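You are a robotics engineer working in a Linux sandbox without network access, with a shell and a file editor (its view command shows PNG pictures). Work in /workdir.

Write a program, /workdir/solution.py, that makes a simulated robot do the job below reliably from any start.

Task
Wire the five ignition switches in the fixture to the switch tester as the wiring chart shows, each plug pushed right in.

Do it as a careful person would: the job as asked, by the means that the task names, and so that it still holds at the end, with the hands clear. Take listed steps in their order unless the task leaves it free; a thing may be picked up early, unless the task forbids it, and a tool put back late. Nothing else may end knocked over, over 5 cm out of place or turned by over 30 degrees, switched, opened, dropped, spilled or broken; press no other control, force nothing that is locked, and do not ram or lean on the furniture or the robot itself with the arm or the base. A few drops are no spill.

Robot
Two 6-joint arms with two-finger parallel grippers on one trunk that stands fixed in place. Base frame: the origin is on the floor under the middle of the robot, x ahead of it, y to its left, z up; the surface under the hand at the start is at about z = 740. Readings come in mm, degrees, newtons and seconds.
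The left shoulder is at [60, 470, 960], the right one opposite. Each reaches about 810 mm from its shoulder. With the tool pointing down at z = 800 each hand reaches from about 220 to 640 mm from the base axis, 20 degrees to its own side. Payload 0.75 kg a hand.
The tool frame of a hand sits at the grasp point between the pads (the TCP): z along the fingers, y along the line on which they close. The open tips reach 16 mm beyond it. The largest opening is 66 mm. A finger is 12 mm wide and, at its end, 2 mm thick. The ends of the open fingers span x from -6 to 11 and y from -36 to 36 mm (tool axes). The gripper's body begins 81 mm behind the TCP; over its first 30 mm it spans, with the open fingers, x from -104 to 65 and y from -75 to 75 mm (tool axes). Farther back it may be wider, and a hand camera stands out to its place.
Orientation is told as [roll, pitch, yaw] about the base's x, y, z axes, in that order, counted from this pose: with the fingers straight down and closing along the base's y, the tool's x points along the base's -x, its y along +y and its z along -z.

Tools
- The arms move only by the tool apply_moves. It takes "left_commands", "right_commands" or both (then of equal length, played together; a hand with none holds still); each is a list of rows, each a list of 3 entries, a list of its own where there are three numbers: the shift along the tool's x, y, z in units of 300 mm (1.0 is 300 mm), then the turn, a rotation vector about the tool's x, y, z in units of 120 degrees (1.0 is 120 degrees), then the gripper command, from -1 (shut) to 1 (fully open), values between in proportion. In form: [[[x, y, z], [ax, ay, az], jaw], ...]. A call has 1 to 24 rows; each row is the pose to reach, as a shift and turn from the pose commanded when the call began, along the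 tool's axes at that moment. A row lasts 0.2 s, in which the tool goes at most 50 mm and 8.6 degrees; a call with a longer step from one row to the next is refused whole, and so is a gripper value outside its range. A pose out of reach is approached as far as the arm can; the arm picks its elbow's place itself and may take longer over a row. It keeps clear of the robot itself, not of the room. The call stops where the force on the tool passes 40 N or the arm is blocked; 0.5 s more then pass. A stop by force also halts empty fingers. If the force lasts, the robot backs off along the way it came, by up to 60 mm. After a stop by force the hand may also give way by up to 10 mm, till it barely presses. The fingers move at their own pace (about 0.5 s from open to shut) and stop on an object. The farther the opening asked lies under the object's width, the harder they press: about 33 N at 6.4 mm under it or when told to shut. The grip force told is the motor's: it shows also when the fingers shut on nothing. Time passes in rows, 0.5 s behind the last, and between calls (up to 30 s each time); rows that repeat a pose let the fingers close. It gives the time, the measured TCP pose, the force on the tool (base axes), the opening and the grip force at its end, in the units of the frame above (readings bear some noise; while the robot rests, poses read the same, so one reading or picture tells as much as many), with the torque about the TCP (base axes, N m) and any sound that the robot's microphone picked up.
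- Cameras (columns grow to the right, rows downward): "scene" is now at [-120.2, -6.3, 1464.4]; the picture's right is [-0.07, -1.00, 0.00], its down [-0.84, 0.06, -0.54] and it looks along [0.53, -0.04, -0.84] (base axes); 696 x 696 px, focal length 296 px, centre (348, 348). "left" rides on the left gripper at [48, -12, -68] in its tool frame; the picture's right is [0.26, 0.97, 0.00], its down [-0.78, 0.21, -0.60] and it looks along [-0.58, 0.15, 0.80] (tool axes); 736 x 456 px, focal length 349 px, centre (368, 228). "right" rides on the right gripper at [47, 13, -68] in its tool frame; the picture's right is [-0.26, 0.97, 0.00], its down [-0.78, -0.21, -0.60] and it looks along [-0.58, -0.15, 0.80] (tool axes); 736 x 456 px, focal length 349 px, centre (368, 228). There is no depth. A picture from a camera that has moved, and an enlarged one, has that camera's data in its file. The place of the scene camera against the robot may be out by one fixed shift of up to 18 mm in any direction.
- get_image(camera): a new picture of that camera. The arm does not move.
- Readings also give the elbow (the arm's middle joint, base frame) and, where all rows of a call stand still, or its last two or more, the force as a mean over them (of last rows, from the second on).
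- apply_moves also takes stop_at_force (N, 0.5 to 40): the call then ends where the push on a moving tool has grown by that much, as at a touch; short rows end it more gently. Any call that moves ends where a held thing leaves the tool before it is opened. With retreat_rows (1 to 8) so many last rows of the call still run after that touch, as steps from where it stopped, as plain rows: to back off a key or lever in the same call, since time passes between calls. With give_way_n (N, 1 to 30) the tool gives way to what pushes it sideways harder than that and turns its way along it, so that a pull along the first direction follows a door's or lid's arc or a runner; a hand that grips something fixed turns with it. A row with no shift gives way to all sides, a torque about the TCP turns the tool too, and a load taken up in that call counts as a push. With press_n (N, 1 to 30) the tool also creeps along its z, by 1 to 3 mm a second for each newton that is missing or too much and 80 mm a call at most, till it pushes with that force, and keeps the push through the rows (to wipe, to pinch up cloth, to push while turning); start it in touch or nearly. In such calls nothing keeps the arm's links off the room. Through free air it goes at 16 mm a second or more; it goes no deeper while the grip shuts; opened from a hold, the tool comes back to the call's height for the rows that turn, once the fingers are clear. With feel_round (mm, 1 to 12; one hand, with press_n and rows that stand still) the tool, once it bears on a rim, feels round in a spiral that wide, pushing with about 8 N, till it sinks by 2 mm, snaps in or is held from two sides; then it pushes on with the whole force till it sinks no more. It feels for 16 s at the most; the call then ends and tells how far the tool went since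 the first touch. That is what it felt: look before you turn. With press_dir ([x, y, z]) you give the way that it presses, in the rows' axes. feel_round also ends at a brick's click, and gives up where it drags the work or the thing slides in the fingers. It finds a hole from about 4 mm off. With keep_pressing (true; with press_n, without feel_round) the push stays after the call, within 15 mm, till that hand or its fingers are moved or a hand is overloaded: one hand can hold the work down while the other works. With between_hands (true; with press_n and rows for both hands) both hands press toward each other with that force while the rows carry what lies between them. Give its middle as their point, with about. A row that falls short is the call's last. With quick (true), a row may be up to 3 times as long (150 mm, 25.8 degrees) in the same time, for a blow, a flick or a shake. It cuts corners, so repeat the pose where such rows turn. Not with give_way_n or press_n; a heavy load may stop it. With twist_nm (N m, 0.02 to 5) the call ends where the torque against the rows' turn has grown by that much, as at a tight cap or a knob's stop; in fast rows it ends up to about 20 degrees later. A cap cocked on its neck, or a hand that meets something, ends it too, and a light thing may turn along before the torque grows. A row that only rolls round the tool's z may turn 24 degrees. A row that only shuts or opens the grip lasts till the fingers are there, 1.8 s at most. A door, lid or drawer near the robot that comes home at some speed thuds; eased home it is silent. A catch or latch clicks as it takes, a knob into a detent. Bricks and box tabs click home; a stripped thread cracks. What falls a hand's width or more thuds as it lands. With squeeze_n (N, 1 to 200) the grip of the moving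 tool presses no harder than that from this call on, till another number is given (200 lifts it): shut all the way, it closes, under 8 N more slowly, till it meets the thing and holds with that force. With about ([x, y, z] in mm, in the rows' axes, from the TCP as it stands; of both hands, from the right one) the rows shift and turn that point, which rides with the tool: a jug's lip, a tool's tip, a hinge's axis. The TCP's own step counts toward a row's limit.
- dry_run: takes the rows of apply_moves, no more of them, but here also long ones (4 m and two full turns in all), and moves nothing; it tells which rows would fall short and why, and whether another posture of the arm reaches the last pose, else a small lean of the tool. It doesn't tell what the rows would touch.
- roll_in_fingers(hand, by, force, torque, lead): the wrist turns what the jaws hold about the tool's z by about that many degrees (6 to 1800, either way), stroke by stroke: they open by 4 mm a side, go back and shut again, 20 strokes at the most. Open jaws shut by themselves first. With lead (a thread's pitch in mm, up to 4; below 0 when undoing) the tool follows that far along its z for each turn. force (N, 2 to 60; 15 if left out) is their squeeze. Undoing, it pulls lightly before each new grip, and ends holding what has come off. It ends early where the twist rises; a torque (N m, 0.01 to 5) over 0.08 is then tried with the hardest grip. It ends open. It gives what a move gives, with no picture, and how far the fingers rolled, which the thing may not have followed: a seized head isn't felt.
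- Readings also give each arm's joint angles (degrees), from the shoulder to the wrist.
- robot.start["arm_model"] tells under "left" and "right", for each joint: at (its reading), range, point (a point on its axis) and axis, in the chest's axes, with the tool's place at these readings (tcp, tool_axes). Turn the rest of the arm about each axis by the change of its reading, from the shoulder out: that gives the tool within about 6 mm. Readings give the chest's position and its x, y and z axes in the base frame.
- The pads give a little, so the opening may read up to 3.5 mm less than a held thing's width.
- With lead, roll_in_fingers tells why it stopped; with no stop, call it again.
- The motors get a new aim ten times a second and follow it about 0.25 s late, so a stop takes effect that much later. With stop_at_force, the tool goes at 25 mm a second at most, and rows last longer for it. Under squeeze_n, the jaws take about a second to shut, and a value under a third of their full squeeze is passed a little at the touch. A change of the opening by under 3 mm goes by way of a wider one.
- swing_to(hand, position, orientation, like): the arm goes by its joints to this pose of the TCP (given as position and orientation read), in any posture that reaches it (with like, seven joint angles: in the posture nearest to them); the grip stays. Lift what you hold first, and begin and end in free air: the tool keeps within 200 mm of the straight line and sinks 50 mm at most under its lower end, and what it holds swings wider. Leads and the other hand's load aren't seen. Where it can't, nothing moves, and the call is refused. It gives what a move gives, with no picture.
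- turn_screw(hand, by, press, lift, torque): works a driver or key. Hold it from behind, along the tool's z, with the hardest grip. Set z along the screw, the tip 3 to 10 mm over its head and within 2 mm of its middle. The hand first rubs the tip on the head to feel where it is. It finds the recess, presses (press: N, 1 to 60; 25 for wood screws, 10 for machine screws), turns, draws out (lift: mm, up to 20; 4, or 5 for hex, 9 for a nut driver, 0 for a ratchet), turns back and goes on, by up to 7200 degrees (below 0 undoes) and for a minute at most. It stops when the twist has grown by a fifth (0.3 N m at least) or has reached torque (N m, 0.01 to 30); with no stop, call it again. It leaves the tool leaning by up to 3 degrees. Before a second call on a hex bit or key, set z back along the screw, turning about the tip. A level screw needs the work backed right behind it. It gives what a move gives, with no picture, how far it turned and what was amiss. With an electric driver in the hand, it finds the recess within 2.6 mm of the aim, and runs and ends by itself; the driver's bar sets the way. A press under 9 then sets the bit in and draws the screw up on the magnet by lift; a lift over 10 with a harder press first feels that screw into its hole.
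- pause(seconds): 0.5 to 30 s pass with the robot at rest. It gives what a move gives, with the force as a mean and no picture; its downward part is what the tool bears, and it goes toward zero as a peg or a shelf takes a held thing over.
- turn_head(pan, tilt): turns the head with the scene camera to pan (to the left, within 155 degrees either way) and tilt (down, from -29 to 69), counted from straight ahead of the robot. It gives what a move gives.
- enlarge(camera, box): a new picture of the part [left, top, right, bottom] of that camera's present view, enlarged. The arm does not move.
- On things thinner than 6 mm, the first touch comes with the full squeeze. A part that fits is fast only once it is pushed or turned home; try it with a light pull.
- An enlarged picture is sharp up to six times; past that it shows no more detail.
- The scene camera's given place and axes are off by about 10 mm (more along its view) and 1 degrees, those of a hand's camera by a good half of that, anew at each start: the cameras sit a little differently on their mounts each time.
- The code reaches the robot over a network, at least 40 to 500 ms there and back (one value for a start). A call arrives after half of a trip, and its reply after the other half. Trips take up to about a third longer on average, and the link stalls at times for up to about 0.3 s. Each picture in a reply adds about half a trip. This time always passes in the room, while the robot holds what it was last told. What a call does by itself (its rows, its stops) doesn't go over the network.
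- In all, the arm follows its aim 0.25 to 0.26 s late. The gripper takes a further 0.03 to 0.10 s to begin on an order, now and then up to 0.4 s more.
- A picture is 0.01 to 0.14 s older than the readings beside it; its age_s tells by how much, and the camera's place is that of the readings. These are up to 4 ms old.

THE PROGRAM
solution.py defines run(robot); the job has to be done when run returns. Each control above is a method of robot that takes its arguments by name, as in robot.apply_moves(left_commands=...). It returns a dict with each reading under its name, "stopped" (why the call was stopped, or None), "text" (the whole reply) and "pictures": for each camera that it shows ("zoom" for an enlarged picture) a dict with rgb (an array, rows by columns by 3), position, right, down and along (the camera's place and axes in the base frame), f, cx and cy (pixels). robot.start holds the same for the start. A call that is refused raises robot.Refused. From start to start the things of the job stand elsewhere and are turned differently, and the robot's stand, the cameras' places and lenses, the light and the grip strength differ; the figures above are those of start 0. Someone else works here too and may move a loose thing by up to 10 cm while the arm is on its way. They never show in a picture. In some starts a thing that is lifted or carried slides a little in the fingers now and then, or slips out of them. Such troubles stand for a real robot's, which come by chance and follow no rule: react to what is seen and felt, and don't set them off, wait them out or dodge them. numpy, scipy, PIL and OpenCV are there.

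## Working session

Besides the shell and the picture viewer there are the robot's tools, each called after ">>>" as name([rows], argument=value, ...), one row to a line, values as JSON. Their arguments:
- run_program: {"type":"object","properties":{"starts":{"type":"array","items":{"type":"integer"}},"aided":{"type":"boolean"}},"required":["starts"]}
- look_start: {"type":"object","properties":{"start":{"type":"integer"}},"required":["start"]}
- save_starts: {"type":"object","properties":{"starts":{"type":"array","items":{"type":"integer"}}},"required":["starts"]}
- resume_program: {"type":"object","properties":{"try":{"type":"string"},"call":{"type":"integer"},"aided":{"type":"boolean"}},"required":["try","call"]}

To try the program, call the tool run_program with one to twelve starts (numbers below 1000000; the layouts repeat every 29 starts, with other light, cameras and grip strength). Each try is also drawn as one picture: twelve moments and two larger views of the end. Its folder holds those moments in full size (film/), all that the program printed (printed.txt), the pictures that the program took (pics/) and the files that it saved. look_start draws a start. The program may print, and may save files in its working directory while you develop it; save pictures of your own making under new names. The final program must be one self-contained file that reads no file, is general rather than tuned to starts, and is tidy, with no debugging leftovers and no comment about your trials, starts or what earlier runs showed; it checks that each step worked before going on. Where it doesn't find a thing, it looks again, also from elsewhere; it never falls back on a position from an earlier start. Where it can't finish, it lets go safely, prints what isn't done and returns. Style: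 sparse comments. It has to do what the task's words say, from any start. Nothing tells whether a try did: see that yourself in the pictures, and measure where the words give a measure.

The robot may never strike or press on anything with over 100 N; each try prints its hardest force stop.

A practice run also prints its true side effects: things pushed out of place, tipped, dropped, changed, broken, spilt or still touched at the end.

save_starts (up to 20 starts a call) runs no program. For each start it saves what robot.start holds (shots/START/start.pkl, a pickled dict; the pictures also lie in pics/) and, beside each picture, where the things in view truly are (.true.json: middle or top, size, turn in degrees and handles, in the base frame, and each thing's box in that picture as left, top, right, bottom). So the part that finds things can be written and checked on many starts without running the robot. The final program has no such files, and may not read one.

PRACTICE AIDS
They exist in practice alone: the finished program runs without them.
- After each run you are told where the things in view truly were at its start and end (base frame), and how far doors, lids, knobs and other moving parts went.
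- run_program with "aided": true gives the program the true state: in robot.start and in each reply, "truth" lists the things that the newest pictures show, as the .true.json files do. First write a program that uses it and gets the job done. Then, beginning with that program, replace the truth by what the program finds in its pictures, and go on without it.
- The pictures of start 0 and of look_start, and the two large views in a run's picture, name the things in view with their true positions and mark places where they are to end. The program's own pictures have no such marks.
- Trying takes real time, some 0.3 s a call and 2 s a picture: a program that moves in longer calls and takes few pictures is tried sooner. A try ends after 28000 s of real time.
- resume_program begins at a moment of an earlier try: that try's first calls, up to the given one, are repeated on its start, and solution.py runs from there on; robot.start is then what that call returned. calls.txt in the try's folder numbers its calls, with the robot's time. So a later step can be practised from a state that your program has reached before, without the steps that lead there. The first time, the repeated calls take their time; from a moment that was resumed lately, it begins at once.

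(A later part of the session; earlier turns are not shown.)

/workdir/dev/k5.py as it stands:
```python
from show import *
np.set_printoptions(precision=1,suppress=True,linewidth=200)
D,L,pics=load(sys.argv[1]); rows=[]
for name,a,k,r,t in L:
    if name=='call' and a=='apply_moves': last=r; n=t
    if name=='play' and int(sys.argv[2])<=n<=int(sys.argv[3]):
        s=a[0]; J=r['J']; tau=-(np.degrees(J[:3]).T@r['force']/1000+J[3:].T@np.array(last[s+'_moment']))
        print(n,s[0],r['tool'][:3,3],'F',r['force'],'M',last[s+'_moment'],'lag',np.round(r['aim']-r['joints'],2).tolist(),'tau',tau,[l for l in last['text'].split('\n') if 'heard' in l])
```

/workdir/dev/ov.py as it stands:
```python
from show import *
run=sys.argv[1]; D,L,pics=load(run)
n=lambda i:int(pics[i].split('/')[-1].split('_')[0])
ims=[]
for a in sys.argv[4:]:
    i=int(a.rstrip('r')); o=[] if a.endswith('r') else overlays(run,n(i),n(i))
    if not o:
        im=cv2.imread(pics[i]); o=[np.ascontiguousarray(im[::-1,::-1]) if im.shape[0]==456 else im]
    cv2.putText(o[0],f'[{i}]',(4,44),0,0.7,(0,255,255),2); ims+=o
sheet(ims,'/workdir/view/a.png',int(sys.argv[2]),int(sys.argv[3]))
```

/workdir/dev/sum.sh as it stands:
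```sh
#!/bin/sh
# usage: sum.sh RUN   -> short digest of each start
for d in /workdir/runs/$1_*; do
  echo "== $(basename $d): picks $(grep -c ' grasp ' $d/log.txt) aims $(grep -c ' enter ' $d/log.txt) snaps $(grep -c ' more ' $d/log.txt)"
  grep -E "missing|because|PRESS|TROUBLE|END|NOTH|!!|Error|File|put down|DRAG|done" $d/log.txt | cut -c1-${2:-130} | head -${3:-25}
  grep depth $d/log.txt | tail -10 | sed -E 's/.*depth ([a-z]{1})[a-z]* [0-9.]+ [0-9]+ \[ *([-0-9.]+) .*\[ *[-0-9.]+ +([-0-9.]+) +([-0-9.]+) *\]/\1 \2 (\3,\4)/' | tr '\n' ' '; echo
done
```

>>> run_program(starts=[66,95,124,153,50,79,32,39])

```text
start 66: the program ran to its end; ended at 1445 s after 799 calls; force stops 0; side effects: none; picture: runs/021_start66/film.png
truly, at the start (base frame, mm): red lead middle [361.0, -107.0, 744.0]; red plug middle [339.0, 163.0, 746.0], turned 67.0 degrees; red plug middle [402.0, -376.0, 746.0], turned -93.0 degrees; yellow lead middle [392.0, -140.0, 744.0]; yellow plug middle [382.0, 127.0, 747.0], turned -81.0 degrees; yellow plug middle [363.0, -406.0, 746.0], turned 1.0 degrees; green lead middle [288.0, 6.0, 743.0]; green plug middle [328.0, 275.0, 746.0], turned -154.0 degrees; green plug middle [248.0, -263.0, 746.0], turned -78.0 degrees; blue lead middle [414.0, 57.0, 744.0]; blue plug middle [428.0, 327.0, 746.0], turned 42.0 degrees; blue plug middle [441.0, -209.0, 747.0], turned -67.0 degrees; white lead middle [224.0, -82.0, 743.0]; white plug middle [226.0, 190.0, 746.0], turned -144.0 degrees; white plug middle [221.0, -354.0, 746.0], turned -50.0 degrees; switch fixture middle [498.0, 120.0, 797.0], turned -92.0 degrees
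truly, at the end (base frame, mm): red lead middle [385.0, 21.0, 764.0]; red plug middle [444.0, 222.0, 780.0], turned -13.0 degrees; red plug middle [481.0, -130.0, 779.0], turned 152.0 degrees; yellow lead middle [397.0, -27.0, 769.0]; yellow plug middle [441.0, 170.0, 780.0], turned 94.0 degrees; yellow plug middle [480.0, -80.0, 780.0], turned 87.0 degrees; green lead middle [351.0, -51.0, 757.0]; green plug middle [440.0, 122.0, 780.0], turned 19.0 degrees; green plug middle [481.0, -230.0, 780.0], turned 93.0 degrees; blue lead middle [375.0, -76.0, 764.0]; blue plug middle [438.0, 72.0, 780.0], turned 70.0 degrees; blue plug middle [480.0, -279.0, 780.0], turned -93.0 degrees; white lead middle [326.0, -81.0, 758.0]; white plug middle [436.0, 22.0, 780.0], turned 32.0 degrees; white plug middle [481.0, -180.0, 780.0], turned 178.0 degrees; dial hub middle [333.0, -550.0, 745.0], turned -90.0 degrees

start 95: the program ran to its end; ended at 1692 s after 788 calls; force stops 1, the hardest at 40 N; side effects: none; picture: runs/021_start95/film.png
truly, at the start (base frame, mm): red lead middle [361.0, -107.0, 744.0]; red plug middle [339.0, 163.0, 746.0], turned 67.0 degrees; red plug middle [402.0, -376.0, 746.0], turned -93.0 degrees; yellow lead middle [392.0, -140.0, 744.0]; yellow plug middle [382.0, 127.0, 747.0], turned -81.0 degrees; yellow plug middle [363.0, -406.0, 746.0], turned 1.0 degrees; green lead middle [288.0, 6.0, 743.0]; green plug middle [328.0, 275.0, 746.0], turned -154.0 degrees; green plug middle [248.0, -263.0, 746.0], turned -78.0 degrees; blue lead middle [414.0, 57.0, 744.0]; blue plug middle [428.0, 327.0, 746.0], turned 41.0 degrees; blue plug middle [441.0, -209.0, 747.0], turned -67.0 degrees; white lead middle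 [224.0, -82.0, 743.0]; white plug middle [226.0, 190.0, 746.0], turned -144.0 degrees; white plug middle [221.0, -354.0, 746.0], turned -50.0 degrees; switch fixture middle [498.0, 120.0, 797.0], turned -92.0 degrees
truly, at the end (base frame, mm): red lead middle [381.0, 13.0, 757.0]; red plug middle [448.0, 215.0, 780.0], turned 24.0 degrees; red plug middle [481.0, -130.0, 780.0], turned 163.0 degrees; yellow lead middle [394.0, -30.0, 762.0]; yellow plug middle [455.0, 164.0, 780.0], turned 139.0 degrees; yellow plug middle [481.0, -80.0, 780.0], turned 106.0 degrees; green lead middle [359.0, -61.0, 758.0]; green plug middle [462.0, 116.0, 780.0], turned 62.0 degrees; green plug middle [481.0, -230.0, 780.0], turned 90.0 degrees; blue lead middle [387.0, -76.0, 767.0]; blue plug middle [469.0, 66.0, 780.0], turned -64.0 degrees; blue plug middle [481.0, -279.0, 780.0], turned -91.0 degrees; dial hub middle [333.0, -550.0, 745.0], turned -90.0 degrees; dial hub middle [398.0, -562.0, 745.0], turned -90.0 degrees; dial lock body middle [495.0, -583.0, 802.0], turned -89.0 degrees; dial hub middle [333.0, -615.0, 745.0], turned -90.0 degrees

start 124: the program ran to its end; ended at 1119 s after 669 calls; force stops 0; side effects: none; picture: runs/021_start124/film.png
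truly, at the start (base frame, mm): red lead middle [361.0, -107.0, 744.0]; red plug middle [339.0, 163.0, 746.0], turned 67.0 degrees; red plug middle [402.0, -376.0, 746.0], turned -93.0 degrees; yellow lead middle [392.0, -140.0, 744.0]; yellow plug middle [382.0, 127.0, 747.0], turned -81.0 degrees; yellow plug middle [363.0, -406.0, 746.0], turned 1.0 degrees; green lead middle [288.0, 6.0, 743.0]; green plug middle [328.0, 275.0, 746.0], turned -154.0 degrees; green plug middle [248.0, -263.0, 746.0], turned -78.0 degrees; blue lead middle [414.0, 57.0, 744.0]; blue plug middle [428.0, 327.0, 746.0], turned 48.0 degrees; blue plug middle [441.0, -209.0, 747.0], turned -67.0 degrees; white lead middle [224.0, -82.0, 743.0]; white plug middle [226.0, 190.0, 746.0], turned -144.0 degrees; white plug middle [221.0, -354.0, 746.0], turned -50.0 degrees; switch tester middle [538.0, -180.0, 797.0], turned -90.0 degrees
truly, at the end (base frame, mm): red lead middle [356.0, 36.0, 754.0]; red plug middle [443.0, 221.0, 780.0], turned -9.0 degrees; red plug middle [481.0, -130.0, 780.0], turned 107.0 degrees; yellow lead middle [394.0, -23.0, 759.0]; yellow plug middle [442.0, 170.0, 780.0], turned 92.0 degrees; yellow plug middle [480.0, -80.0, 780.0], turned 136.0 degrees; green lead middle [352.0, -55.0, 756.0]; green plug middle [441.0, 121.0, 780.0], turned 44.0 degrees; green plug middle [481.0, -230.0, 780.0], turned 92.0 degrees; blue lead middle [377.0, -75.0, 761.0]; blue plug middle [440.0, 71.0, 780.0], turned 74.0 degrees; blue plug middle [481.0, -280.0, 780.0], turned -91.0 degrees; white lead middle [327.0, -80.0, 757.0]; white plug middle [439.0, 21.0, 780.0], turned 75.0 degrees; white plug middle [481.0, -180.0, 780.0], turned 84.0 degrees; dial hub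 middle [333.0, -550.0, 745.0], turned -90.0 degrees

start 153: the program ran to its end; ended at 895 s after 542 calls; force stops 0; side effects: none; picture: runs/021_start153/film.png
truly, at the start (base frame, mm): red lead middle [361.0, -107.0, 744.0]; red plug middle [339.0, 163.0, 746.0], turned 67.0 degrees; red plug middle [402.0, -376.0, 746.0], turned -93.0 degrees; yellow lead middle [392.0, -140.0, 744.0]; yellow plug middle [382.0, 127.0, 747.0], turned -81.0 degrees; yellow plug middle [363.0, -406.0, 746.0], turned 1.0 degrees; green lead middle [288.0, 6.0, 743.0]; green plug middle [328.0, 275.0, 746.0], turned -154.0 degrees; green plug middle [248.0, -263.0, 746.0], turned -78.0 degrees; blue lead middle [414.0, 57.0, 744.0]; blue plug middle [428.0, 327.0, 746.0], turned -73.0 degrees; blue plug middle [441.0, -209.0, 747.0], turned -67.0 degrees; white lead middle [224.0, -82.0, 743.0]; white plug middle [226.0, 190.0, 746.0], turned -144.0 degrees; white plug middle [221.0, -354.0, 746.0], turned -50.0 degrees; switch tester middle [538.0, -180.0, 797.0], turned -90.0 degrees
truly, at the end (base frame, mm): red lead middle [355.0, 40.0, 757.0]; red plug middle [445.0, 222.0, 780.0], turned 55.0 degrees; red plug middle [481.0, -130.0, 780.0], turned 124.0 degrees; yellow lead middle [359.0, -5.0, 769.0]; yellow plug middle [442.0, 172.0, 779.0], turned 167.0 degrees; yellow plug middle [481.0, -80.0, 780.0], turned 141.0 degrees; green lead middle [350.0, -56.0, 761.0]; green plug middle [441.0, 122.0, 780.0], turned 68.0 degrees; green plug middle [480.0, -230.0, 779.0], turned 168.0 degrees; blue lead middle [356.0, -94.0, 755.0]; blue plug middle [439.0, 72.0, 780.0], turned 41.0 degrees; blue plug middle [481.0, -280.0, 780.0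], turned -90.0 degrees; white lead middle [326.0, -84.0, 758.0]; white plug middle [437.0, 22.0, 780.0], turned 86.0 degrees; white plug middle [481.0, -180.0, 779.0], turned 175.0 degrees; dial hub middle [333.0, -550.0, 745.0], turned -90.0 degrees

start 50: the program ran to its end; ended at 1010 s after 495 calls; force stops 0; side effects: none; picture: runs/021_start50/film.png
truly, at the start (base frame, mm): red lead middle [455.0, -143.0, 744.0]; red plug middle [400.0, 119.0, 746.0], turned 55.0 degrees; red plug middle [507.0, -408.0, 746.0], turned -24.0 degrees; yellow lead middle [374.0, -75.0, 743.0]; yellow plug middle [358.0, 196.0, 746.0], turned -21.0 degrees; yellow plug middle [390.0, -347.0, 746.0], turned 179.0 degrees; green lead middle [292.0, -75.0, 744.0]; green plug middle [256.0, 194.0, 746.0], turned -110.0 degrees; green plug middle [329.0, -344.0, 746.0], turned -35.0 degrees; blue lead middle [447.0, 42.0, 743.0]; blue plug middle [443.0, 312.0, 746.0], turned -63.0 degrees; blue plug middle [448.0, -229.0, 746.0], turned -96.0 degrees; white lead middle [283.0, 3.0, 743.0]; white plug middle [277.0, 274.0, 746.0], turned -112.0 degrees; white plug middle [284.0, -267.0, 746.0], turned -100.0 degrees; switch fixture middle [514.0, 122.0, 797.0], turned -88.0 degrees
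truly, at the end (base frame, mm): red lead middle [365.0, 23.0, 758.0]; red plug middle [452.0, 219.0, 780.0], turned 65.0 degrees; red plug middle [481.0, -130.0, 780.0], turned 101.0 degrees; yellow lead middle [353.0, 3.0, 755.0]; yellow plug middle [453.0, 170.0, 780.0], turned 80.0 degrees; yellow plug middle [481.0, -80.0, 780.0], turned 178.0 degrees; green lead middle [356.0, -58.0, 760.0]; green plug middle [456.0, 120.0, 780.0], turned 79.0 degrees; green plug middle [481.0, -230.0, 780.0], turned 90.0 degrees; blue lead middle [377.0, -80.0, 756.0]; blue plug middle [457.0, 70.0, 780.0], turned 105.0 degrees; blue plug middle [481.0, -280.0, 780.0], turned -91.0 degrees; white lead middle [336.0, -81.0, 757.0]; white plug middle [459.0, 20.0, 780.0], turned 28.0 degrees; white plug middle [480.0, -180.0, 779.0], turned -167.0 degrees; dial hub middle [333.0, -550.0, 745.0], turned -90.0 degrees

start 79: the program ran to its end; ended at 725 s after 413 calls; force stops 0; side effects: none; picture: runs/021_start79/film.png
truly, at the start (base frame, mm): red lead middle [455.0, -143.0, 744.0]; red plug middle [400.0, 119.0, 746.0], turned 55.0 degrees; red plug middle [507.0, -408.0, 746.0], turned -24.0 degrees; yellow lead middle [374.0, -75.0, 743.0]; yellow plug middle [358.0, 196.0, 746.0], turned -21.0 degrees; yellow plug middle [390.0, -347.0, 746.0], turned 179.0 degrees; green lead middle [292.0, -75.0, 744.0]; green plug middle [256.0, 194.0, 746.0], turned -110.0 degrees; green plug middle [329.0, -344.0, 746.0], turned -35.0 degrees; blue lead middle [447.0, 42.0, 743.0]; blue plug middle [443.0, 312.0, 746.0], turned -63.0 degrees; blue plug middle [448.0, -229.0, 746.0], turned -96.0 degrees; white lead middle [283.0, 3.0, 743.0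]; white plug middle [277.0, 274.0, 746.0], turned -112.0 degrees; white plug middle [284.0, -267.0, 746.0], turned -100.0 degrees; switch tester middle [538.0, -180.0, 797.0], turned -90.0 degrees
truly, at the end (base frame, mm): red lead middle [360.0, 32.0, 757.0]; red plug middle [452.0, 220.0, 780.0], turned 42.0 degrees; red plug middle [480.0, -130.0, 780.0], turned 168.0 degrees; yellow lead middle [361.0, 47.0, 772.0]; yellow plug middle [454.0, 170.0, 780.0], turned -47.0 degrees; yellow plug middle [480.0, -80.0, 780.0], turned 165.0 degrees; green lead middle [358.0, -51.0, 757.0]; green plug middle [456.0, 120.0, 780.0], turned 23.0 degrees; green plug middle [480.0, -230.0, 780.0], turned 91.0 degrees; blue lead middle [374.0, -80.0, 756.0]; blue plug middle [457.0, 70.0, 780.0], turned -124.0 degrees; blue plug middle [480.0, -280.0, 780.0], turned -91.0 degrees; white lead middle [336.0, -80.0, 756.0]; white plug middle [459.0, 21.0, 779.0], turned 3.0 degrees; white plug middle [480.0, -180.0, 780.0], turned -115.0 degrees; dial hub middle [333.0, -550.0, 745.0], turned -90.0 degrees

start 32: the program ran to its end; ended at 1211 s after 541 calls; force stops 1, the hardest at 40 N; side effects: none; picture: runs/021_start32/film.png
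truly, at the start (base frame, mm): red lead middle [375.0, -166.0, 743.0]; red plug middle [335.0, 103.0, 746.0], turned -90.0 degrees; red plug middle [422.0, -434.0, 746.0], turned -48.0 degrees; yellow lead middle [457.0, -110.0, 743.0]; yellow plug middle [443.0, 162.0, 746.0], turned -25.0 degrees; yellow plug middle [471.0, -381.0, 746.0], turned 180.0 degrees; green lead middle [298.0, -98.0, 743.0]; green plug middle [316.0, 173.0, 746.0], turned -167.0 degrees; green plug middle [280.0, -369.0, 746.0], turned -109.0 degrees; blue lead middle [402.0, 72.0, 743.0]; blue plug middle [395.0, 343.0, 746.0], turned 84.0 degrees; blue plug middle [440.0, -194.0, 746.0], turned 164.0 degrees; white lead middle [365.0, -17.0, 744.0]; white plug middle [325.0, 250.0, 746.0], turned -116.0 degrees; white plug middle [402.0, -282.0, 747.0], turned -80.0 degrees; switch tester middle [538.0, -180.0, 797.0], turned -90.0 degrees
truly, at the end (base frame, mm): red lead middle [383.0, 39.0, 764.0]; red plug middle [470.0, 246.0, 780.0], turned -91.0 degrees; red plug middle [480.0, -130.0, 780.0], turned 111.0 degrees; yellow lead middle [372.0, 13.0, 761.0]; yellow plug middle [469.0, 196.0, 780.0], turned 78.0 degrees; yellow plug middle [480.0, -81.0, 780.0], turned 138.0 degrees; green lead middle [369.0, -44.0, 761.0]; green plug middle [468.0, 146.0, 780.0], turned 0.0 degrees; green plug middle [480.0, -230.0, 780.0], turned 156.0 degrees; blue lead middle [378.0, -81.0, 757.0]; blue plug middle [467.0, 96.0, 780.0], turned -15.0 degrees; blue plug middle [481.0, -280.0, 780.0], turned -91.0 degrees; white lead middle [358.0, -38.0, 758.0]; white plug middle [466.0, 46.0, 780.0], turned 32.0 degrees; white plug middle [480.0, -180.0, 780.0], turned -90.0 degrees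; dial hub middle [333.0, -550.0, 745.0], turned -90.0 degrees

start 39: the program ran to its end; ended at 589 s after 376 calls; force stops 0; side effects: none; picture: runs/021_start39/film.png
truly, at the start (base frame, mm): red lead middle [361.0, -58.0, 743.0]; red plug middle [394.0, 212.0, 746.0], turned -114.0 degrees; red plug middle [327.0, -328.0, 746.0], turned -38.0 degrees; yellow lead middle [468.0, 41.0, 743.0]; yellow plug middle [470.0, 313.0, 746.0], turned 89.0 degrees; yellow plug middle [457.0, -230.0, 746.0], turned 120.0 degrees; green lead middle [298.0, 27.0, 743.0]; green plug middle [301.0, 299.0, 747.0], turned -92.0 degrees; green plug middle [295.0, -244.0, 746.0], turned -93.0 degrees; blue lead middle [456.0, 192.0, 744.0]; blue plug middle [521.0, 446.0, 746.0], turned 1.0 degrees; blue plug middle [423.0, -62.0, 746.0], turned -153.0 degrees; white lead middle [323.0, 113.0, 743.0]; white plug middle [281.0, 381.0, 746.0], turned 100.0 degrees; white plug middle [364.0, -156.0, 746.0], turned -84.0 degrees; switch tester middle [588.0, -80.0, 797.0], turned -90.0 degrees
truly, at the end (base frame, mm): red lead middle [417.0, 126.0, 757.0]; red plug middle [515.0, 319.0, 780.0], turned -88.0 degrees; red plug middle [530.0, -30.0, 780.0], turned -92.0 degrees; yellow lead middle [455.0, 75.0, 760.0]; yellow plug middle [517.0, 269.0, 780.0], turned 84.0 degrees; yellow plug middle [530.0, 20.0, 779.0], turned -95.0 degrees; green lead middle [412.0, 45.0, 760.0]; green plug middle [518.0, 220.0, 779.0], turned 9.0 degrees; green plug middle [530.0, -130.0, 780.0], turned 118.0 degrees; blue lead middle [454.0, 34.0, 763.0]; blue plug middle [519.0, 169.0, 780.0], turned 74.0 degrees; blue plug middle [530.0, -179.0, 780.0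], turned 88.0 degrees; white lead middle [404.0, 57.0, 758.0]; white plug middle [521.0, 120.0, 780.0], turned 47.0 degrees; white plug middle [530.0, -80.0, 780.0], turned 155.0 degrees; dial hub middle [383.0, -450.0, 745.0], turned -90.0 degrees
```

```bash
cd /workdir; sed -i 's/PRESS|TROUBLE/PRESS|BURIED|TROUBLE/' dev/sum.sh; for s in 66 95 124 153 50 79 32 39; do d=runs/021_start$s; echo "== $s: picks $(grep -c ' grasp ' $d/log.txt)"; grep -E "BURIED|PRESS|TROUBLE|END|NOTH|!!|Error|File|put down|done" $d/log.txt | cut -c1-110 | head -40; done
```

```text
== 66: picks 13
[99]   BURIED 0.23529411764705882
[100]   BURIED 0.40336134453781514
[100] TROUBLE the fingers missed the blue plug
[102] PRESS [('yellow', 1)]
[113]   BURIED 0.29411764705882354
[114]   BURIED 0.3697478991596639
[114] TROUBLE the fingers missed the blue plug
[123]   BURIED 0.13445378151260504
[125]   put down [ 310.  -120.   747.9] 70
[125] TROUBLE the blue plug lies badly in the fingers
[151] TROUBLE the yellow plug is not where it was
[162] TROUBLE neither hand can get at the yellow plug
[174] TROUBLE the yellow plug is not where it was
[186] TROUBLE the yellow plug is not where it was
[257] PRESS [('green', 1)]
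[262] END []
== 95: picks 11
[118]   put down [390.  -40.  747.9] 45
[118] TROUBLE the blue plug has to be picked up anew
[156] PRESS [('green', 0)]
[179] PRESS [('green', 1)]
[212]   put down [310.  130.  747.9] 70
[212] TROUBLE the white plug did not go in
   !! call 581 t 1058.8 None ['heard: thud, thud']
[226] TROUBLE the white plug is not where it was
[238] TROUBLE the white plug is not where it was
   !! call 652 t 1292.1 stopped in row 6 (right hand): the force on the tool passed its limit at 40 N (the rea
[251] TROUBLE the right arm was stopped: stopped in row 6 (right hand): the force on the tool passed its limit
[263] TROUBLE the white plug is not where it was
[275] TROUBLE the white plug is not where it was
[288] TROUBLE the fingers missed the white plug
[300] TROUBLE the white plug is not where it was
[311] NOTHING
[322] NOTHING
[324] END [('white', 0), ('white', 1)]
Not done: the white plug is not right in at the fixture.
Not done: the white plug is not right in at the tester.
== 124: picks 14
[74]   BURIED 0.16806722689075632
[75]   BURIED 0.15966386554621848
[77]   put down [390.  -40.  747.9] 45
[77] TROUBLE the blue plug lies badly in the fingers
[79] PRESS [('red', 1)]
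[89] TROUBLE another lead lies over the blue plug
[97]   put down [390.  -40.  747.9] 45
[97] TROUBLE the blue plug lies badly in the fingers
[169] TROUBLE the white plug has to be picked up anew
[171] PRESS [('green', 1)]
[190] END []
== 153: picks 11
   !! call 200 t 348.1 None ['heard: pop']
[82] PRESS [('yellow', 1)]
[151] END []
== 50: picks 13
[54] TROUBLE another lead lies over the red plug
[59]   BURIED 0.5882352941176471
[60]   BURIED 0.5714285714285714
[61] TROUBLE another lead lies over the red plug
[67]   BURIED 0.3445378151260504
[68] TROUBLE another lead lies over the red plug
[104] PRESS [('blue', 1)]
[120] PRESS [('green', 1)]
[160] PRESS [('green', 0)]
[165] END []
== 79: picks 10
[64] PRESS [('yellow', 0)]
[141] END []
== 32: picks 12
[31] TROUBLE neither hand can get at the yellow plug
[35] TROUBLE neither hand can get at the yellow plug
[39] TROUBLE neither hand can get at the yellow plug
[50] TROUBLE neither hand can get at the yellow plug
   !! call 162 t 460.8 stopped in row 1 (right hand): the force on the tool passed its limit at 40 N (the read
[81]   put down [ 330.  -240.   747.9] 70
[81] TROUBLE the right arm was stopped: stopped in row 1 (right hand): the force on the tool passed its limit 
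[202]   put down [310.  120.  747.9] 90
[202] TROUBLE the yellow plug has to be picked up anew
[215] END []
== 39: picks 10
[131] END []
```

```bash
cd /workdir; awk '/^\[18[4-9]\]|^\[19[0-9]\]|^\[2[01][0-9]\]|^\[22[0-6]\]|!!/' runs/021_start95/log.txt | grep -vE "depth|face " | cut -c1-140 | head -90; python3 dev/k5.py 021_start95 570 586 | cut -c1-170
```

```text
[186]   weak white 0.76 [231.1 186.4 746.4]
[186]   missing {'red': 0, 'yellow': 0, 'green': 0, 'blue': 0, 'white': 1}
[189]   weak white 0.79 [231.5 186.8 746.4]
[189]   missing {'red': 0, 'yellow': 0, 'green': 0, 'blue': 0, 'white': 1}
[193]   weak white 0.82 [229.2 186.  746.4]
[193] white 0 [229.2 186.  746.4] -96
[194]   lying 0.80 40 [ 0.3 -7.5 -4.4] [ 6.9 12.6  0.5]
[194]   dry left hand would fall short: row 2, 3 (row 2: the arm would meet the robot's body; short by 12.0 mm and 0.0 degrees; no clear pos
[194]   dry left hand would fall short: row 2, 3 (row 2: the arm would meet the robot's body; short by 7.0 mm and 0.0 degrees; no clear post
[195]   lying 0.81 58 [1.4 8.  4.7] [ -6.4 -10.8   4. ]
[195]   grasp 7.4 46 0 0 -6 -18 1 0 err [ 0.3  1.8 -1.2] [-0.2  2.4  1.3]
[195]   down 16.4 err [ 0.2  1.6 -0.1] [ 2.3  5.1 15. ]
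[197]   held 42 [ 1.7 -0.   0.2] [ 0.3 -8.8 -0.2] gap 12.0
[198]   sight True [-34.4   0.5  67.8] -> [-34.    0.4  67.8]
[199]   held 48 [ 0.1 -0.1  1.1] [ 0.7 -6.1  0.1] gap 11.9
[200]   sight True [-26.6   2.5  -5.4] -> [-25.    2.6  -5.7]
[200]   aim [-18.6  -0.6  -3. ] -0.05285055048301622 -0.349071175211889
[200]   aim [-16.6  -2.4  -0.8] -0.05285055048301622 -0.349071175211889
[200]   aim [-15.1  -2.8  -0.7] -0.05285055048301622 -0.349071175211889
[200]   aim [-12.7  -2.1  -1.7] -0.05285055048301622 -0.349071175211889
[201]   held 48 [ 0.  -0.1  1.1] [ 0.5 -6.   0.1] gap 11.9
[202]   sight True [-16.6   3.7   1. ] -> [-17.3   3.7   1.1]
[202]   aim [-15.7   1.   -0.4] -0.05285055048301622 0.450928824788111
[202]   aim [-14.9   0.4  -0.6] -0.05285055048301622 0.450928824788111
[202]   aim [-13.3   0.   -0.7] -0.05285055048301622 0.450928824788111
[202]   aim [-13.   -0.3  -1. ] -0.05285055048301622 0.450928824788111
[202]   enter [-10.4  -1.4  -1.5] [-10.   11.1   2.3]
[202]   push 5 [-9.1 -0.8 -1.3] [-7.2 -0.3  2.8] []
[202]   push 9 [-8.9 -1.2 -1.5] [-13.    4.2   2.5] []
[202]   push 13 [-7.9 -1.5 -1.4] [-12.3  -3.5   2.3] []
[202]   push 17 [-4.3 -0.8 -0.2] [-20.6   7.    0. ] []
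[202]   push 20 [ 0.6 -2.1 -0.1] [-19.7   3.9  -1.8] []
[202]   more 23 [14.7 -1.4  0.4] [-14.1  -1.2  -8.6] []
[203]   held 48 [-0.1 -0.1  1.2] [-0.3 -4.4 -0.8] gap 11.9
[204]   sight True [-16.3   3.    1.2] -> [-36.8   2.5   0.7]
[204]   aim [-15.8   2.3  -0.2] -0.05285055048301622 -0.349071175211889
[204]   aim [-13.1  -0.   -0.3] -0.05285055048301622 -0.349071175211889
[204]   enter [-7.2  0.1 -1. ] [-10.1  10.2   3.1]
[204]   push 5 [-6.7 -0.2 -0.9] [-11.3   8.    3. ] []
[204]   push 9 [-4.7 -0.  -0.6] [-14.8   7.2   1.8] []
[204]   push 13 [-3.5 -0.5 -0.8] [-17.7   7.3   2.6] []
[204]   push 17 [ 2.6 -1.3 -0.6] [-15.8   1.8  -1.2] []
[204]   more 20 [12.9 -2.5 -0.6] [-17.8   2.9  -3.9] []
[205]   held 46 [-0.1 -0.1  1.2] [-0.2 -4.5 -0.3] gap 11.9
[206]   sight True [-19.4   1.1   0.6] -> [-35.3   3.    0.5]
[206]   aim [-15.8   0.2  -1.9] -0.05285055048301622 -1.349071175211889
[206]   enter [-8.1 -1.1 -2.2] [-8.2 10.8  2.3]
[206]   push 5 [-7.4 -2.9 -2.3] [-2.8 -5.6  2.6] []
[206]   push 9 [-7.  -3.5 -2.5] [-8.4 -3.7  1.5] []
[206]   push 13 [-6.5 -3.9 -2.3] [-15.3   1.9   2.4] []
[206]   push 17 [-4.3 -3.9 -1. ] [-20.8   5.3   1.9] []
[206]   push 20 [-4.2 -4.2 -1. ] [-26.5   9.4   2.9] []
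[206]   push 23 [-4.1 -4.4 -1.1] [-33.2  12.7   3.1] []
[207]   held 47 [-0.2 -0.1  1.2] [-0.3 -4.5 -0.1] gap 11.8
[208]   sight True [-18.6   0.6  -0.7] -> [-22.2   0.7  -0.7]
[208]   aim [-16.4   0.7  -1.5] 1.1471494495169838 0.050928824788111005
[208]   aim [-14.8  -0.4   0.5] 1.1471494495169838 0.050928824788111005
[208]   aim [-10.8  -1.    1.3] 1.1471494495169838 0.050928824788111005
[208]   aim [-11.6   2.   -0.1] 1.1471494495169838 0.050928824788111005
[208]   enter [-8.5  0.6 -0.5] [-9.3  9.1  1.5]
[208]   push 5 [-6.8  0.2 -0.6] [-11.6   8.1   0.4] []
[208]   push 9 [-5.6 -0.  -0.7] [-12.2   1.6   1.9] []
[208]   push 13 [-5.  -0.3 -0.8] [-20.1  10.5   1.9] []
[208]   push 17 [-4.1 -0.5 -0.8] [-15.4  -3.2   1.8] []
[208]   push 20 [-3.2 -0.8 -1. ] [-28.9  12.7   1.8] []
[208]   push 23 [-2.7 -1.  -1.1] [-32.5  14.2   2.8] []
[209]   held 47 [-0.2 -0.1  1.2] [-0.2 -4.5  0. ] gap 11.8
[210]   sight True [-20.6   1.1  -2. ] -> [-15.4   0.   -1.5]
[210]   aim [-15.5  -0.3  -0. ] -1.252850550483016 0.050928824788111005
[210]   aim [-14.   -2.9   0.7] -1.252850550483016 0.050928824788111005
[210]   aim [-12.4  -2.1   0.8] -1.252850550483016 0.050928824788111005
[210]   aim [-11.4  -1.3   0.8] -1.252850550483016 0.050928824788111005
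[210]   enter [-8.4 -2.7  0. ] [-10.5  10.    2.2]
[210]   push 5 [-8.2 -3.7 -1.6] [-0.9 -7.   0.6] []
[210]   push 9 [-8.1 -4.  -1.7] [-10.9   1.1   1. ] []
[210]   push 13 [-8.  -4.1 -1.5] [-17.3   5.7   1.7] []
[211]   held 46 [-0.2 -0.1  1.2] [-0.2 -4.5  0.1] gap 11.8
[212]   sight True [-20.   -0.3   1.6] -> [-20.   -0.3   1.4]
[212]   aim [-16.4  -0.1   2. ] -0.05285055048301622 1.450928824788111
[212]   enter [-8.8 -2.7  0.7] [-4.   3.3  1.6]
[212]   push 5 [-8.4 -3.3  0.9] [-6.5 -0.9  1.6] []
[212]   push 9 [-8.3 -3.5  0.8] [-11.7   0.9   2. ] []
[212]   push 13 [-6.1 -4.2  1. ] [-9.8 -3.3  0.7] []
[212]   push 17 [-3.  -5.   1.8] [-17.8   3.1  -0.7] []
[212]   because the white plug did not go in
[212]   put down [310.  130.  747.9] 70
[212] TROUBLE the white plug did not go in
   !! call 581 t 1058.8 None ['heard: thud, thud']
[218]   missing {'red': 0, 'yellow': 0, 'green': 0, 'blue': 0, 'white': 2}
[221]   missing {'red': 0, 'yellow': 0, 'green': 0, 'blue': 0, 'white': 2}
571 l [422.1  16.6 792.3] F [-7.9 10.3  1.6] M [-0.08, -0.08, 0.03] lag [-0.29, 0.71, -0.68, 0.2, 0.54, -0.56] tau [ 0.6 -1.1 -3.2 -0.3 -2.4 -0.1] []
572 l [429.7  13.9 791.3] F [-4.   3.3  1.6] M [0.08, 0.09, 0.02] lag [-0.52, 0.1, 0.51, -0.39, -0.62, 0.57] tau [-0.4 -0.  -1.1 -0.3 -1.   0. ] []
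573 l [430.   13.2 791.4] F [-6.5 -0.9  1.6] M [0.02, 0.21, 0.0] lag [-1.87, -0.13, 0.88, -1.27, -1.08, 0.57] tau [-3.3  0.3 -0.5 -1.  -0.4  0. ] []
574 l [430.1  13.  791.3] F [-11.7   0.9   2. ] M [-0.02, 0.2, 0.01] lag [-3.06, -0.24, 0.82, -1.99, -1.44, 0.6] tau [-4.9 -0.2 -1.6 -1.6 -1.1 -0. ] []
575 l [432.2  12.3 791.3] F [-9.8 -3.3  0.7] M [0.1, 0.27, 0.01] lag [-4.22, -0.44, 0.78, -2.19, -1.3, 0.48] tau [-5.7 -0.3 -0.9 -1.7 -0.4  0. ] []
576 l [435.2  11.6 791.8] F [-17.8   3.1  -0.7] M [-0.17, 0.18, -0.05] lag [-5.35, -0.21, 0.05, -2.67, -0.69, 0.37] tau [-6.8 -2.6 -3.9 -2.5 -1.9 -0. ] []
577 l [434.5  11.8 792.9] F [-6.8  8.1 -0.8] M [-0.04, -0.05, 0.04] lag [-0.11, -0.13, 0.06, -0.44, -0.38, 0.52] tau [ 0.3 -2.2 -3.2 -0.4 -2.  -0.1] []
578 l [312.3 127.2 774.3] F [-2.4  3.1  1.6] M [0.07, 0.14, 0.0] lag [0.53, 0.2, 0.82, 0.14, -0.41, 0.55] tau [ 0.1 -0.1 -1.2 -0.2 -0.9  0.1] []
579 l [311.1 126.2 761.3] F [-0.9  1.6  2.6] M [0.1, 0.03, -0.05] lag [0.49, 0.56, 0.71, 0.14, -0.44, 0.59] tau [ 0.1  0.7 -0.3  0.1 -0.6  0.1] []
580 l [310.6 126.4 760.3] F [-1.   3.4  3.3] M [-0.03, -0.01, -0.12] lag [0.46, 0.48, 0.64, 0.12, -0.34, 0.6] tau [ 0.5  0.8 -0.6  0.3 -0.8  0.1] []
581 l [326.7 126.9 902.7] F [ 0.5 -0.6 -3.1] M [-0.06, -0.09, 0.04] lag [-0.04, -0.84, -0.1, 0.15, 0.09, -0.18] tau [ 0.  -1.2 -0.4 -0.2  0.4 -0.1] ['heard: thud, thud']
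582 l [ 322.7  429.5 1001.9] F [ 5.1 -1.7  1. ] M [0.04, 0.1, 0.06] lag [0.26, 0.07, -0.48, -0.95, 0.45, 0.45] tau [-0.3 -0.   1.6 -0.1  1.  -0.1] []
```

```bash
cd /workdir/dev && python3 ov.py 021_start95 4 480 185r 186r 194 195 197 199 200 201 202 203 204 212 215r 216r
```

```text
(no output)
```

View /workdir/view/a.png

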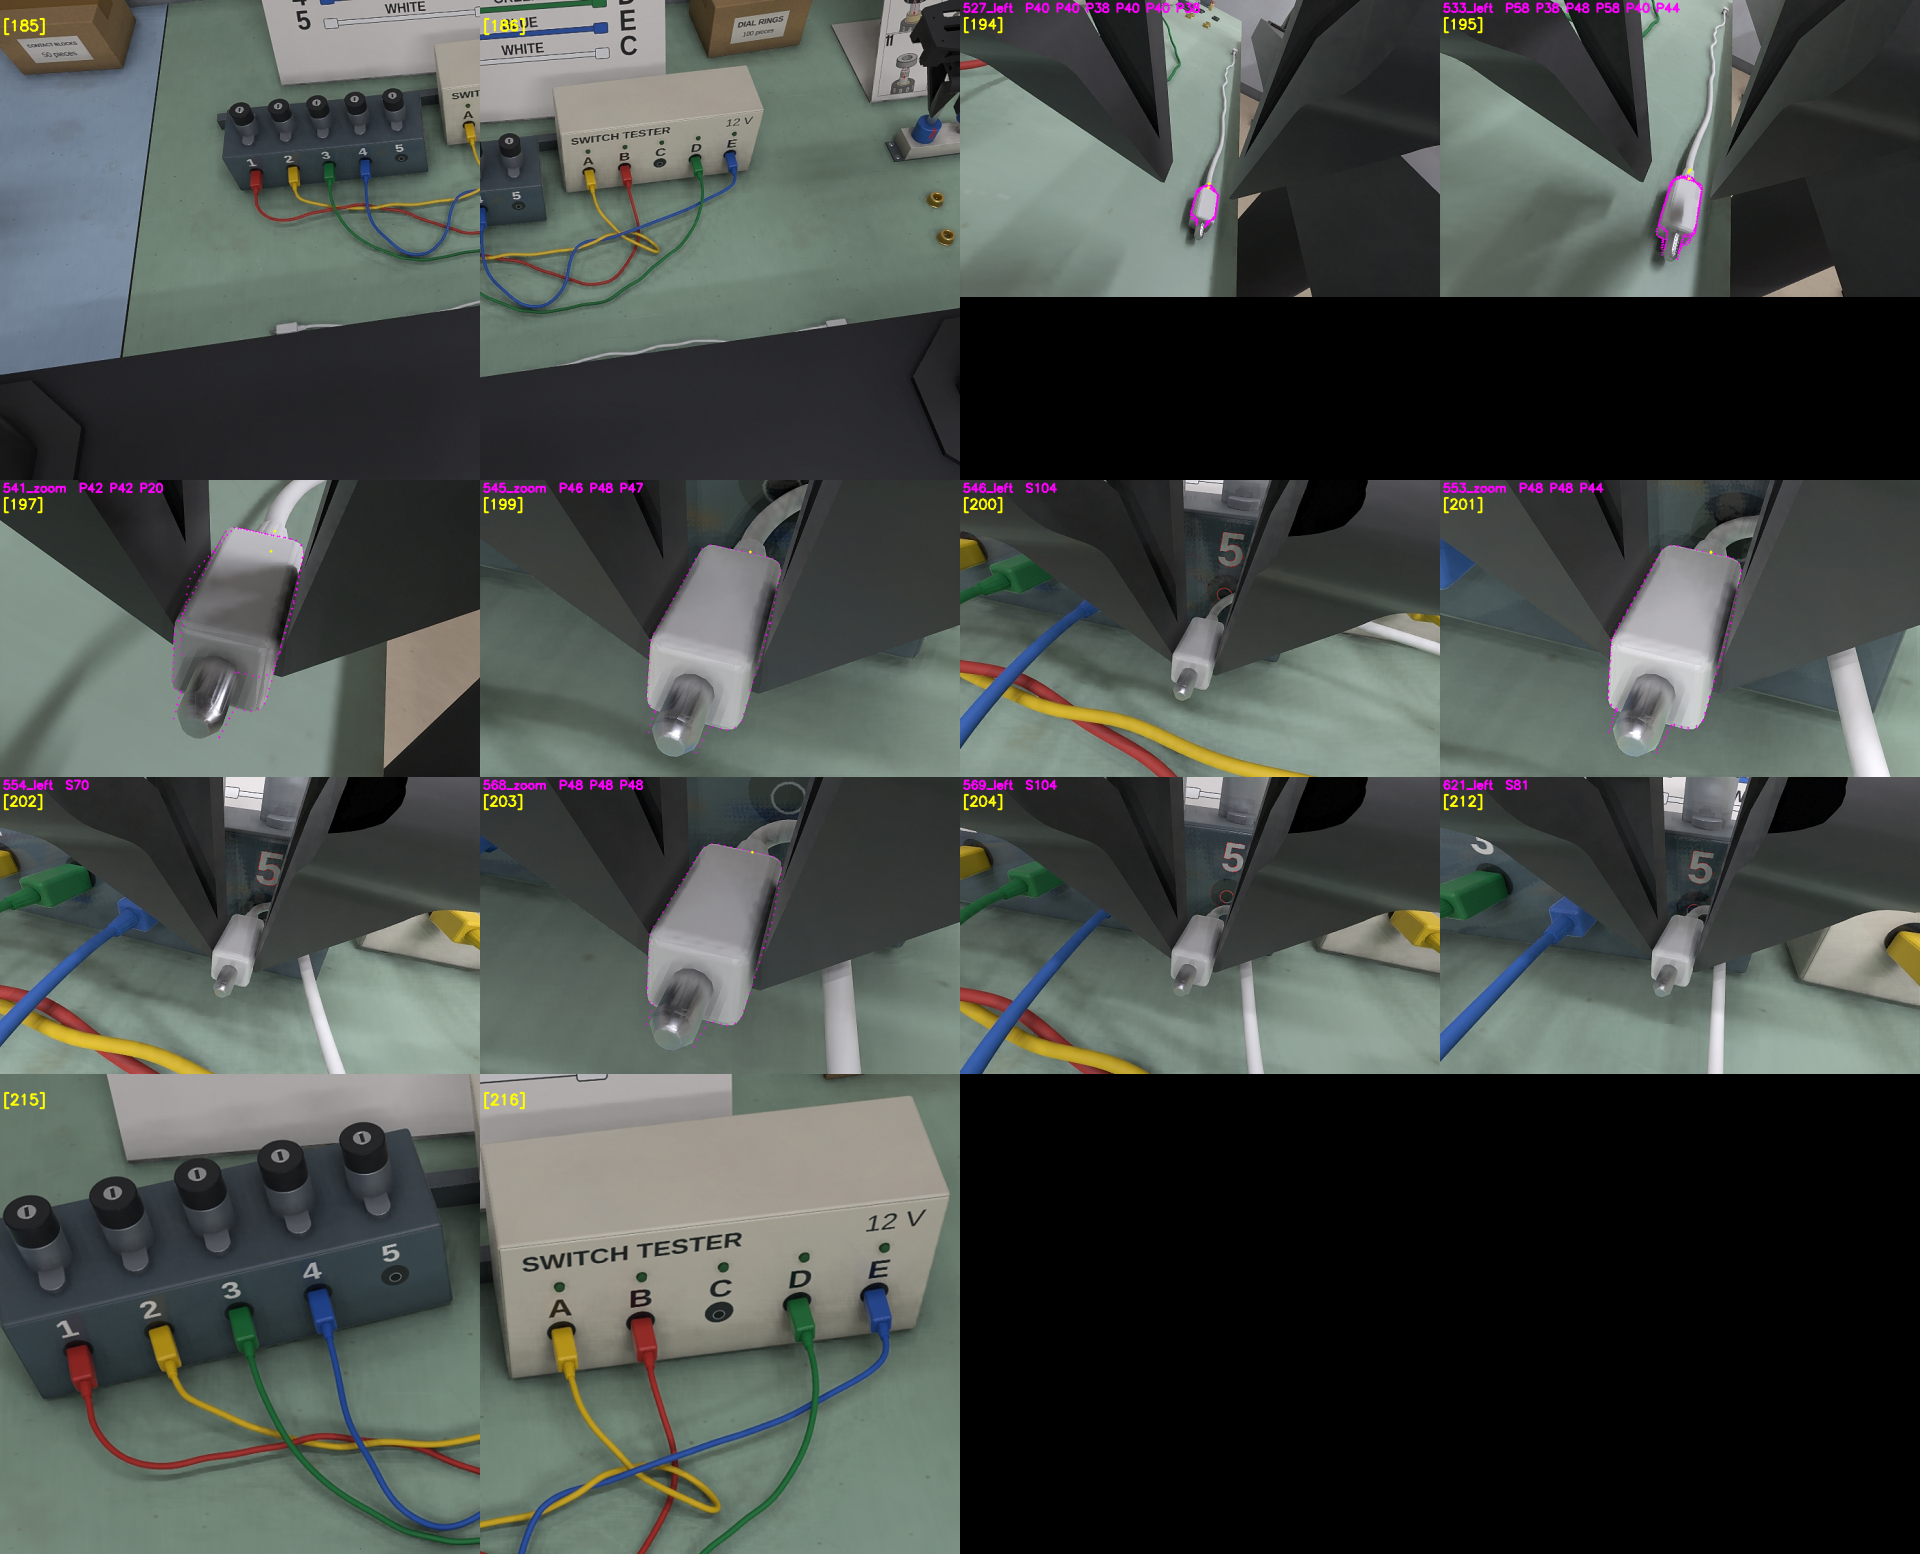

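```bash
cd /workdir; awk '/^\[(2[6-9]|[3-8][0-9])\]|!!/' runs/021_start32/log.txt | grep -vE "depth|face |aim|push|enter|more" | cut -c1-190 | head -60; python3 dev/k5.py 021_start32 155 164 | cut -c1-100
```

```text
[26]   held 62 [ 3.2  0.  -0.3] [-0.4 -8.  -0.9] gap 12.0
[27]   sight True [-20.4  -1.   -2.9] -> [-20.8  -1.4  -3.2]
[31] yellow 0 [468.1 226.9 746.4] 80
[31] TROUBLE neither hand can get at the yellow plug
[35] yellow 0 [468.1 226.9 746.4] 80
[35] TROUBLE neither hand can get at the yellow plug
[39]   weak yellow 0.76 [468.1 226.9 746.4]
[39] yellow 0 [468.1 226.9 746.4] 80
[39] TROUBLE neither hand can get at the yellow plug
[43]   missing {'red': 0, 'yellow': 1, 'green': 0, 'blue': 0, 'white': 0}
[46]   missing {'red': 0, 'yellow': 1, 'green': 0, 'blue': 0, 'white': 0}
[50]   missing {'red': 0, 'yellow': 1, 'green': 0, 'blue': 0, 'white': 0}
[50]   weak yellow 0.64 [468.9 227.2 746.4]
[50] yellow 0 [468.9 227.2 746.4] 76
[50] TROUBLE neither hand can get at the yellow plug
[54]   missing {'red': 0, 'yellow': 1, 'green': 0, 'blue': 0, 'white': 0}
[57]   missing {'red': 0, 'yellow': 1, 'green': 0, 'blue': 0, 'white': 0}
[61]   missing {'red': 0, 'yellow': 1, 'green': 0, 'blue': 0, 'white': 0}
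[61]   weak yellow 0.55 [464.  177.8 746.4]
[61] blue 0 [388.6 343.1 746.4] 88
[62]   lying 0.99 68 [-0.5  1.1 -0.6] [-1.6  0.3  2.5]
[63]   lying 1.00 62 [-0.1  0.3 -0.1] [ 0.9 -0.7  0.2]
[63]   grasp 0.0 12 0 0 0 0 1 0 err [-1.4 -0.6  0.4] [-1.   1.3  2.6]
[63]   down 14.4 err [0.  0.3 0.7] [-6.2  2.5 10.2]
[65]   held 42 [ 0.8 -0.  -0.5] [-0.3  0.6  0.1] gap 11.5
[66]   sight True [-36.5   2.4  70.1] -> [-35.6   2.4  70.4]
[67]   held 48 [ 0.3 -0.1 -0. ] [-0.5  1.3  0.7] gap 11.5
[68]   sight True [-19.6   4.1  -1.5] -> [-18.7   3.9  -1.6]
[72]   missing {'red': 0, 'yellow': 1, 'green': 0, 'blue': 0, 'white': 0}
[75]   missing {'red': 0, 'yellow': 1, 'green': 0, 'blue': 0, 'white': 0}
[79]   missing {'red': 0, 'yellow': 1, 'green': 0, 'blue': 0, 'white': 0}
[79]   weak yellow 0.52 [468.1 230.6 746.4]
[79] blue 1 [ 435.5 -232.9  746.4] -80
[80]   lying 0.96 73 [ 0.4  0.2 -0.6] [-2.   0.8  4.2]
[81]   lying 1.00 66 [ 1.2 -1.7 -1.2] [-0.1 -3.8 -0.8]
[81]   grasp 3.6 12 0 12 0 12 1 0 err [ 0.4 -2.3 -2.1] [-7.8 -5.4  7.5]
[81]   down 20.6 err [ 0.9 -1.8  1.9] [-15.2  -7.4  21.7]
   !! call 162 t 460.8 stopped in row 1 (right hand): the force on the tool passed its limit at 40 N (the readings are from after the stop); the commanded pose is now the measured one ['stop
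[81]   because the right arm was stopped: stopped in row 1 (right hand): the force on the tool passed its limit at 40 N (the readings are from after the stop); the commanded pose is now the 
[81]   put down [ 330.  -240.   747.9] 70
[81] TROUBLE the right arm was stopped: stopped in row 1 (right hand): the force on the tool passed its limit at 40 N (the readings are from after the stop); the commanded pose is now the me
[85]   missing {'red': 0, 'yellow': 1, 'green': 0, 'blue': 0, 'white': 0}
[88]   missing {'red': 0, 'yellow': 1, 'green': 0, 'blue': 0, 'white': 0}
155 r [ 408.6 -200.9  818.2] F [0.2 1.8 2.5] M [-0.07, 0.06, -0.01] lag [-0.16, 0.12, 0.83, -0.19, -
157 r [ 421.6 -223.4  783.6] F [1.7 0.9 2.3] M [-0.07, 0.08, -0.04] lag [-0.61, 0.09, 0.52, -0.16, -
159 r [ 429.6 -234.1  761.8] F [-7.8 -5.4  7.5] M [0.02, 0.1, 0.14] lag [-0.35, 0.28, -0.4, -0.54, -
160 r [ 430.3 -233.9  761.1] F [-5.6 -4.   4.4] M [-0.03, 0.05, 0.1] lag [-0.28, 0.19, -0.15, -0.33,
161 r [ 431.3 -233.7  760.9] F [-15.2  -7.4  21.7] M [-0.09, 0.49, 0.02] lag [-0.46, 1.17, -0.43, -0
162 r [ 431.7 -233.   760.4] F [1.  2.6 2. ] M [-0.04, 0.11, -0.05] lag [-0.56, 1.03, -0.34, -0.43, 
163 r [ 329.9 -238.9  774.9] F [1.  0.2 2. ] M [-0.07, 0.1, 0.0] lag [0.39, 0.66, 0.15, -0.19, 0.0, 
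164 r [ 329.7 -240.8  760.2] F [-5.2 -5.5  8.7] M [-0.04, 0.03, -0.01] lag [0.34, 0.6, -0.5, 0.16, -
```

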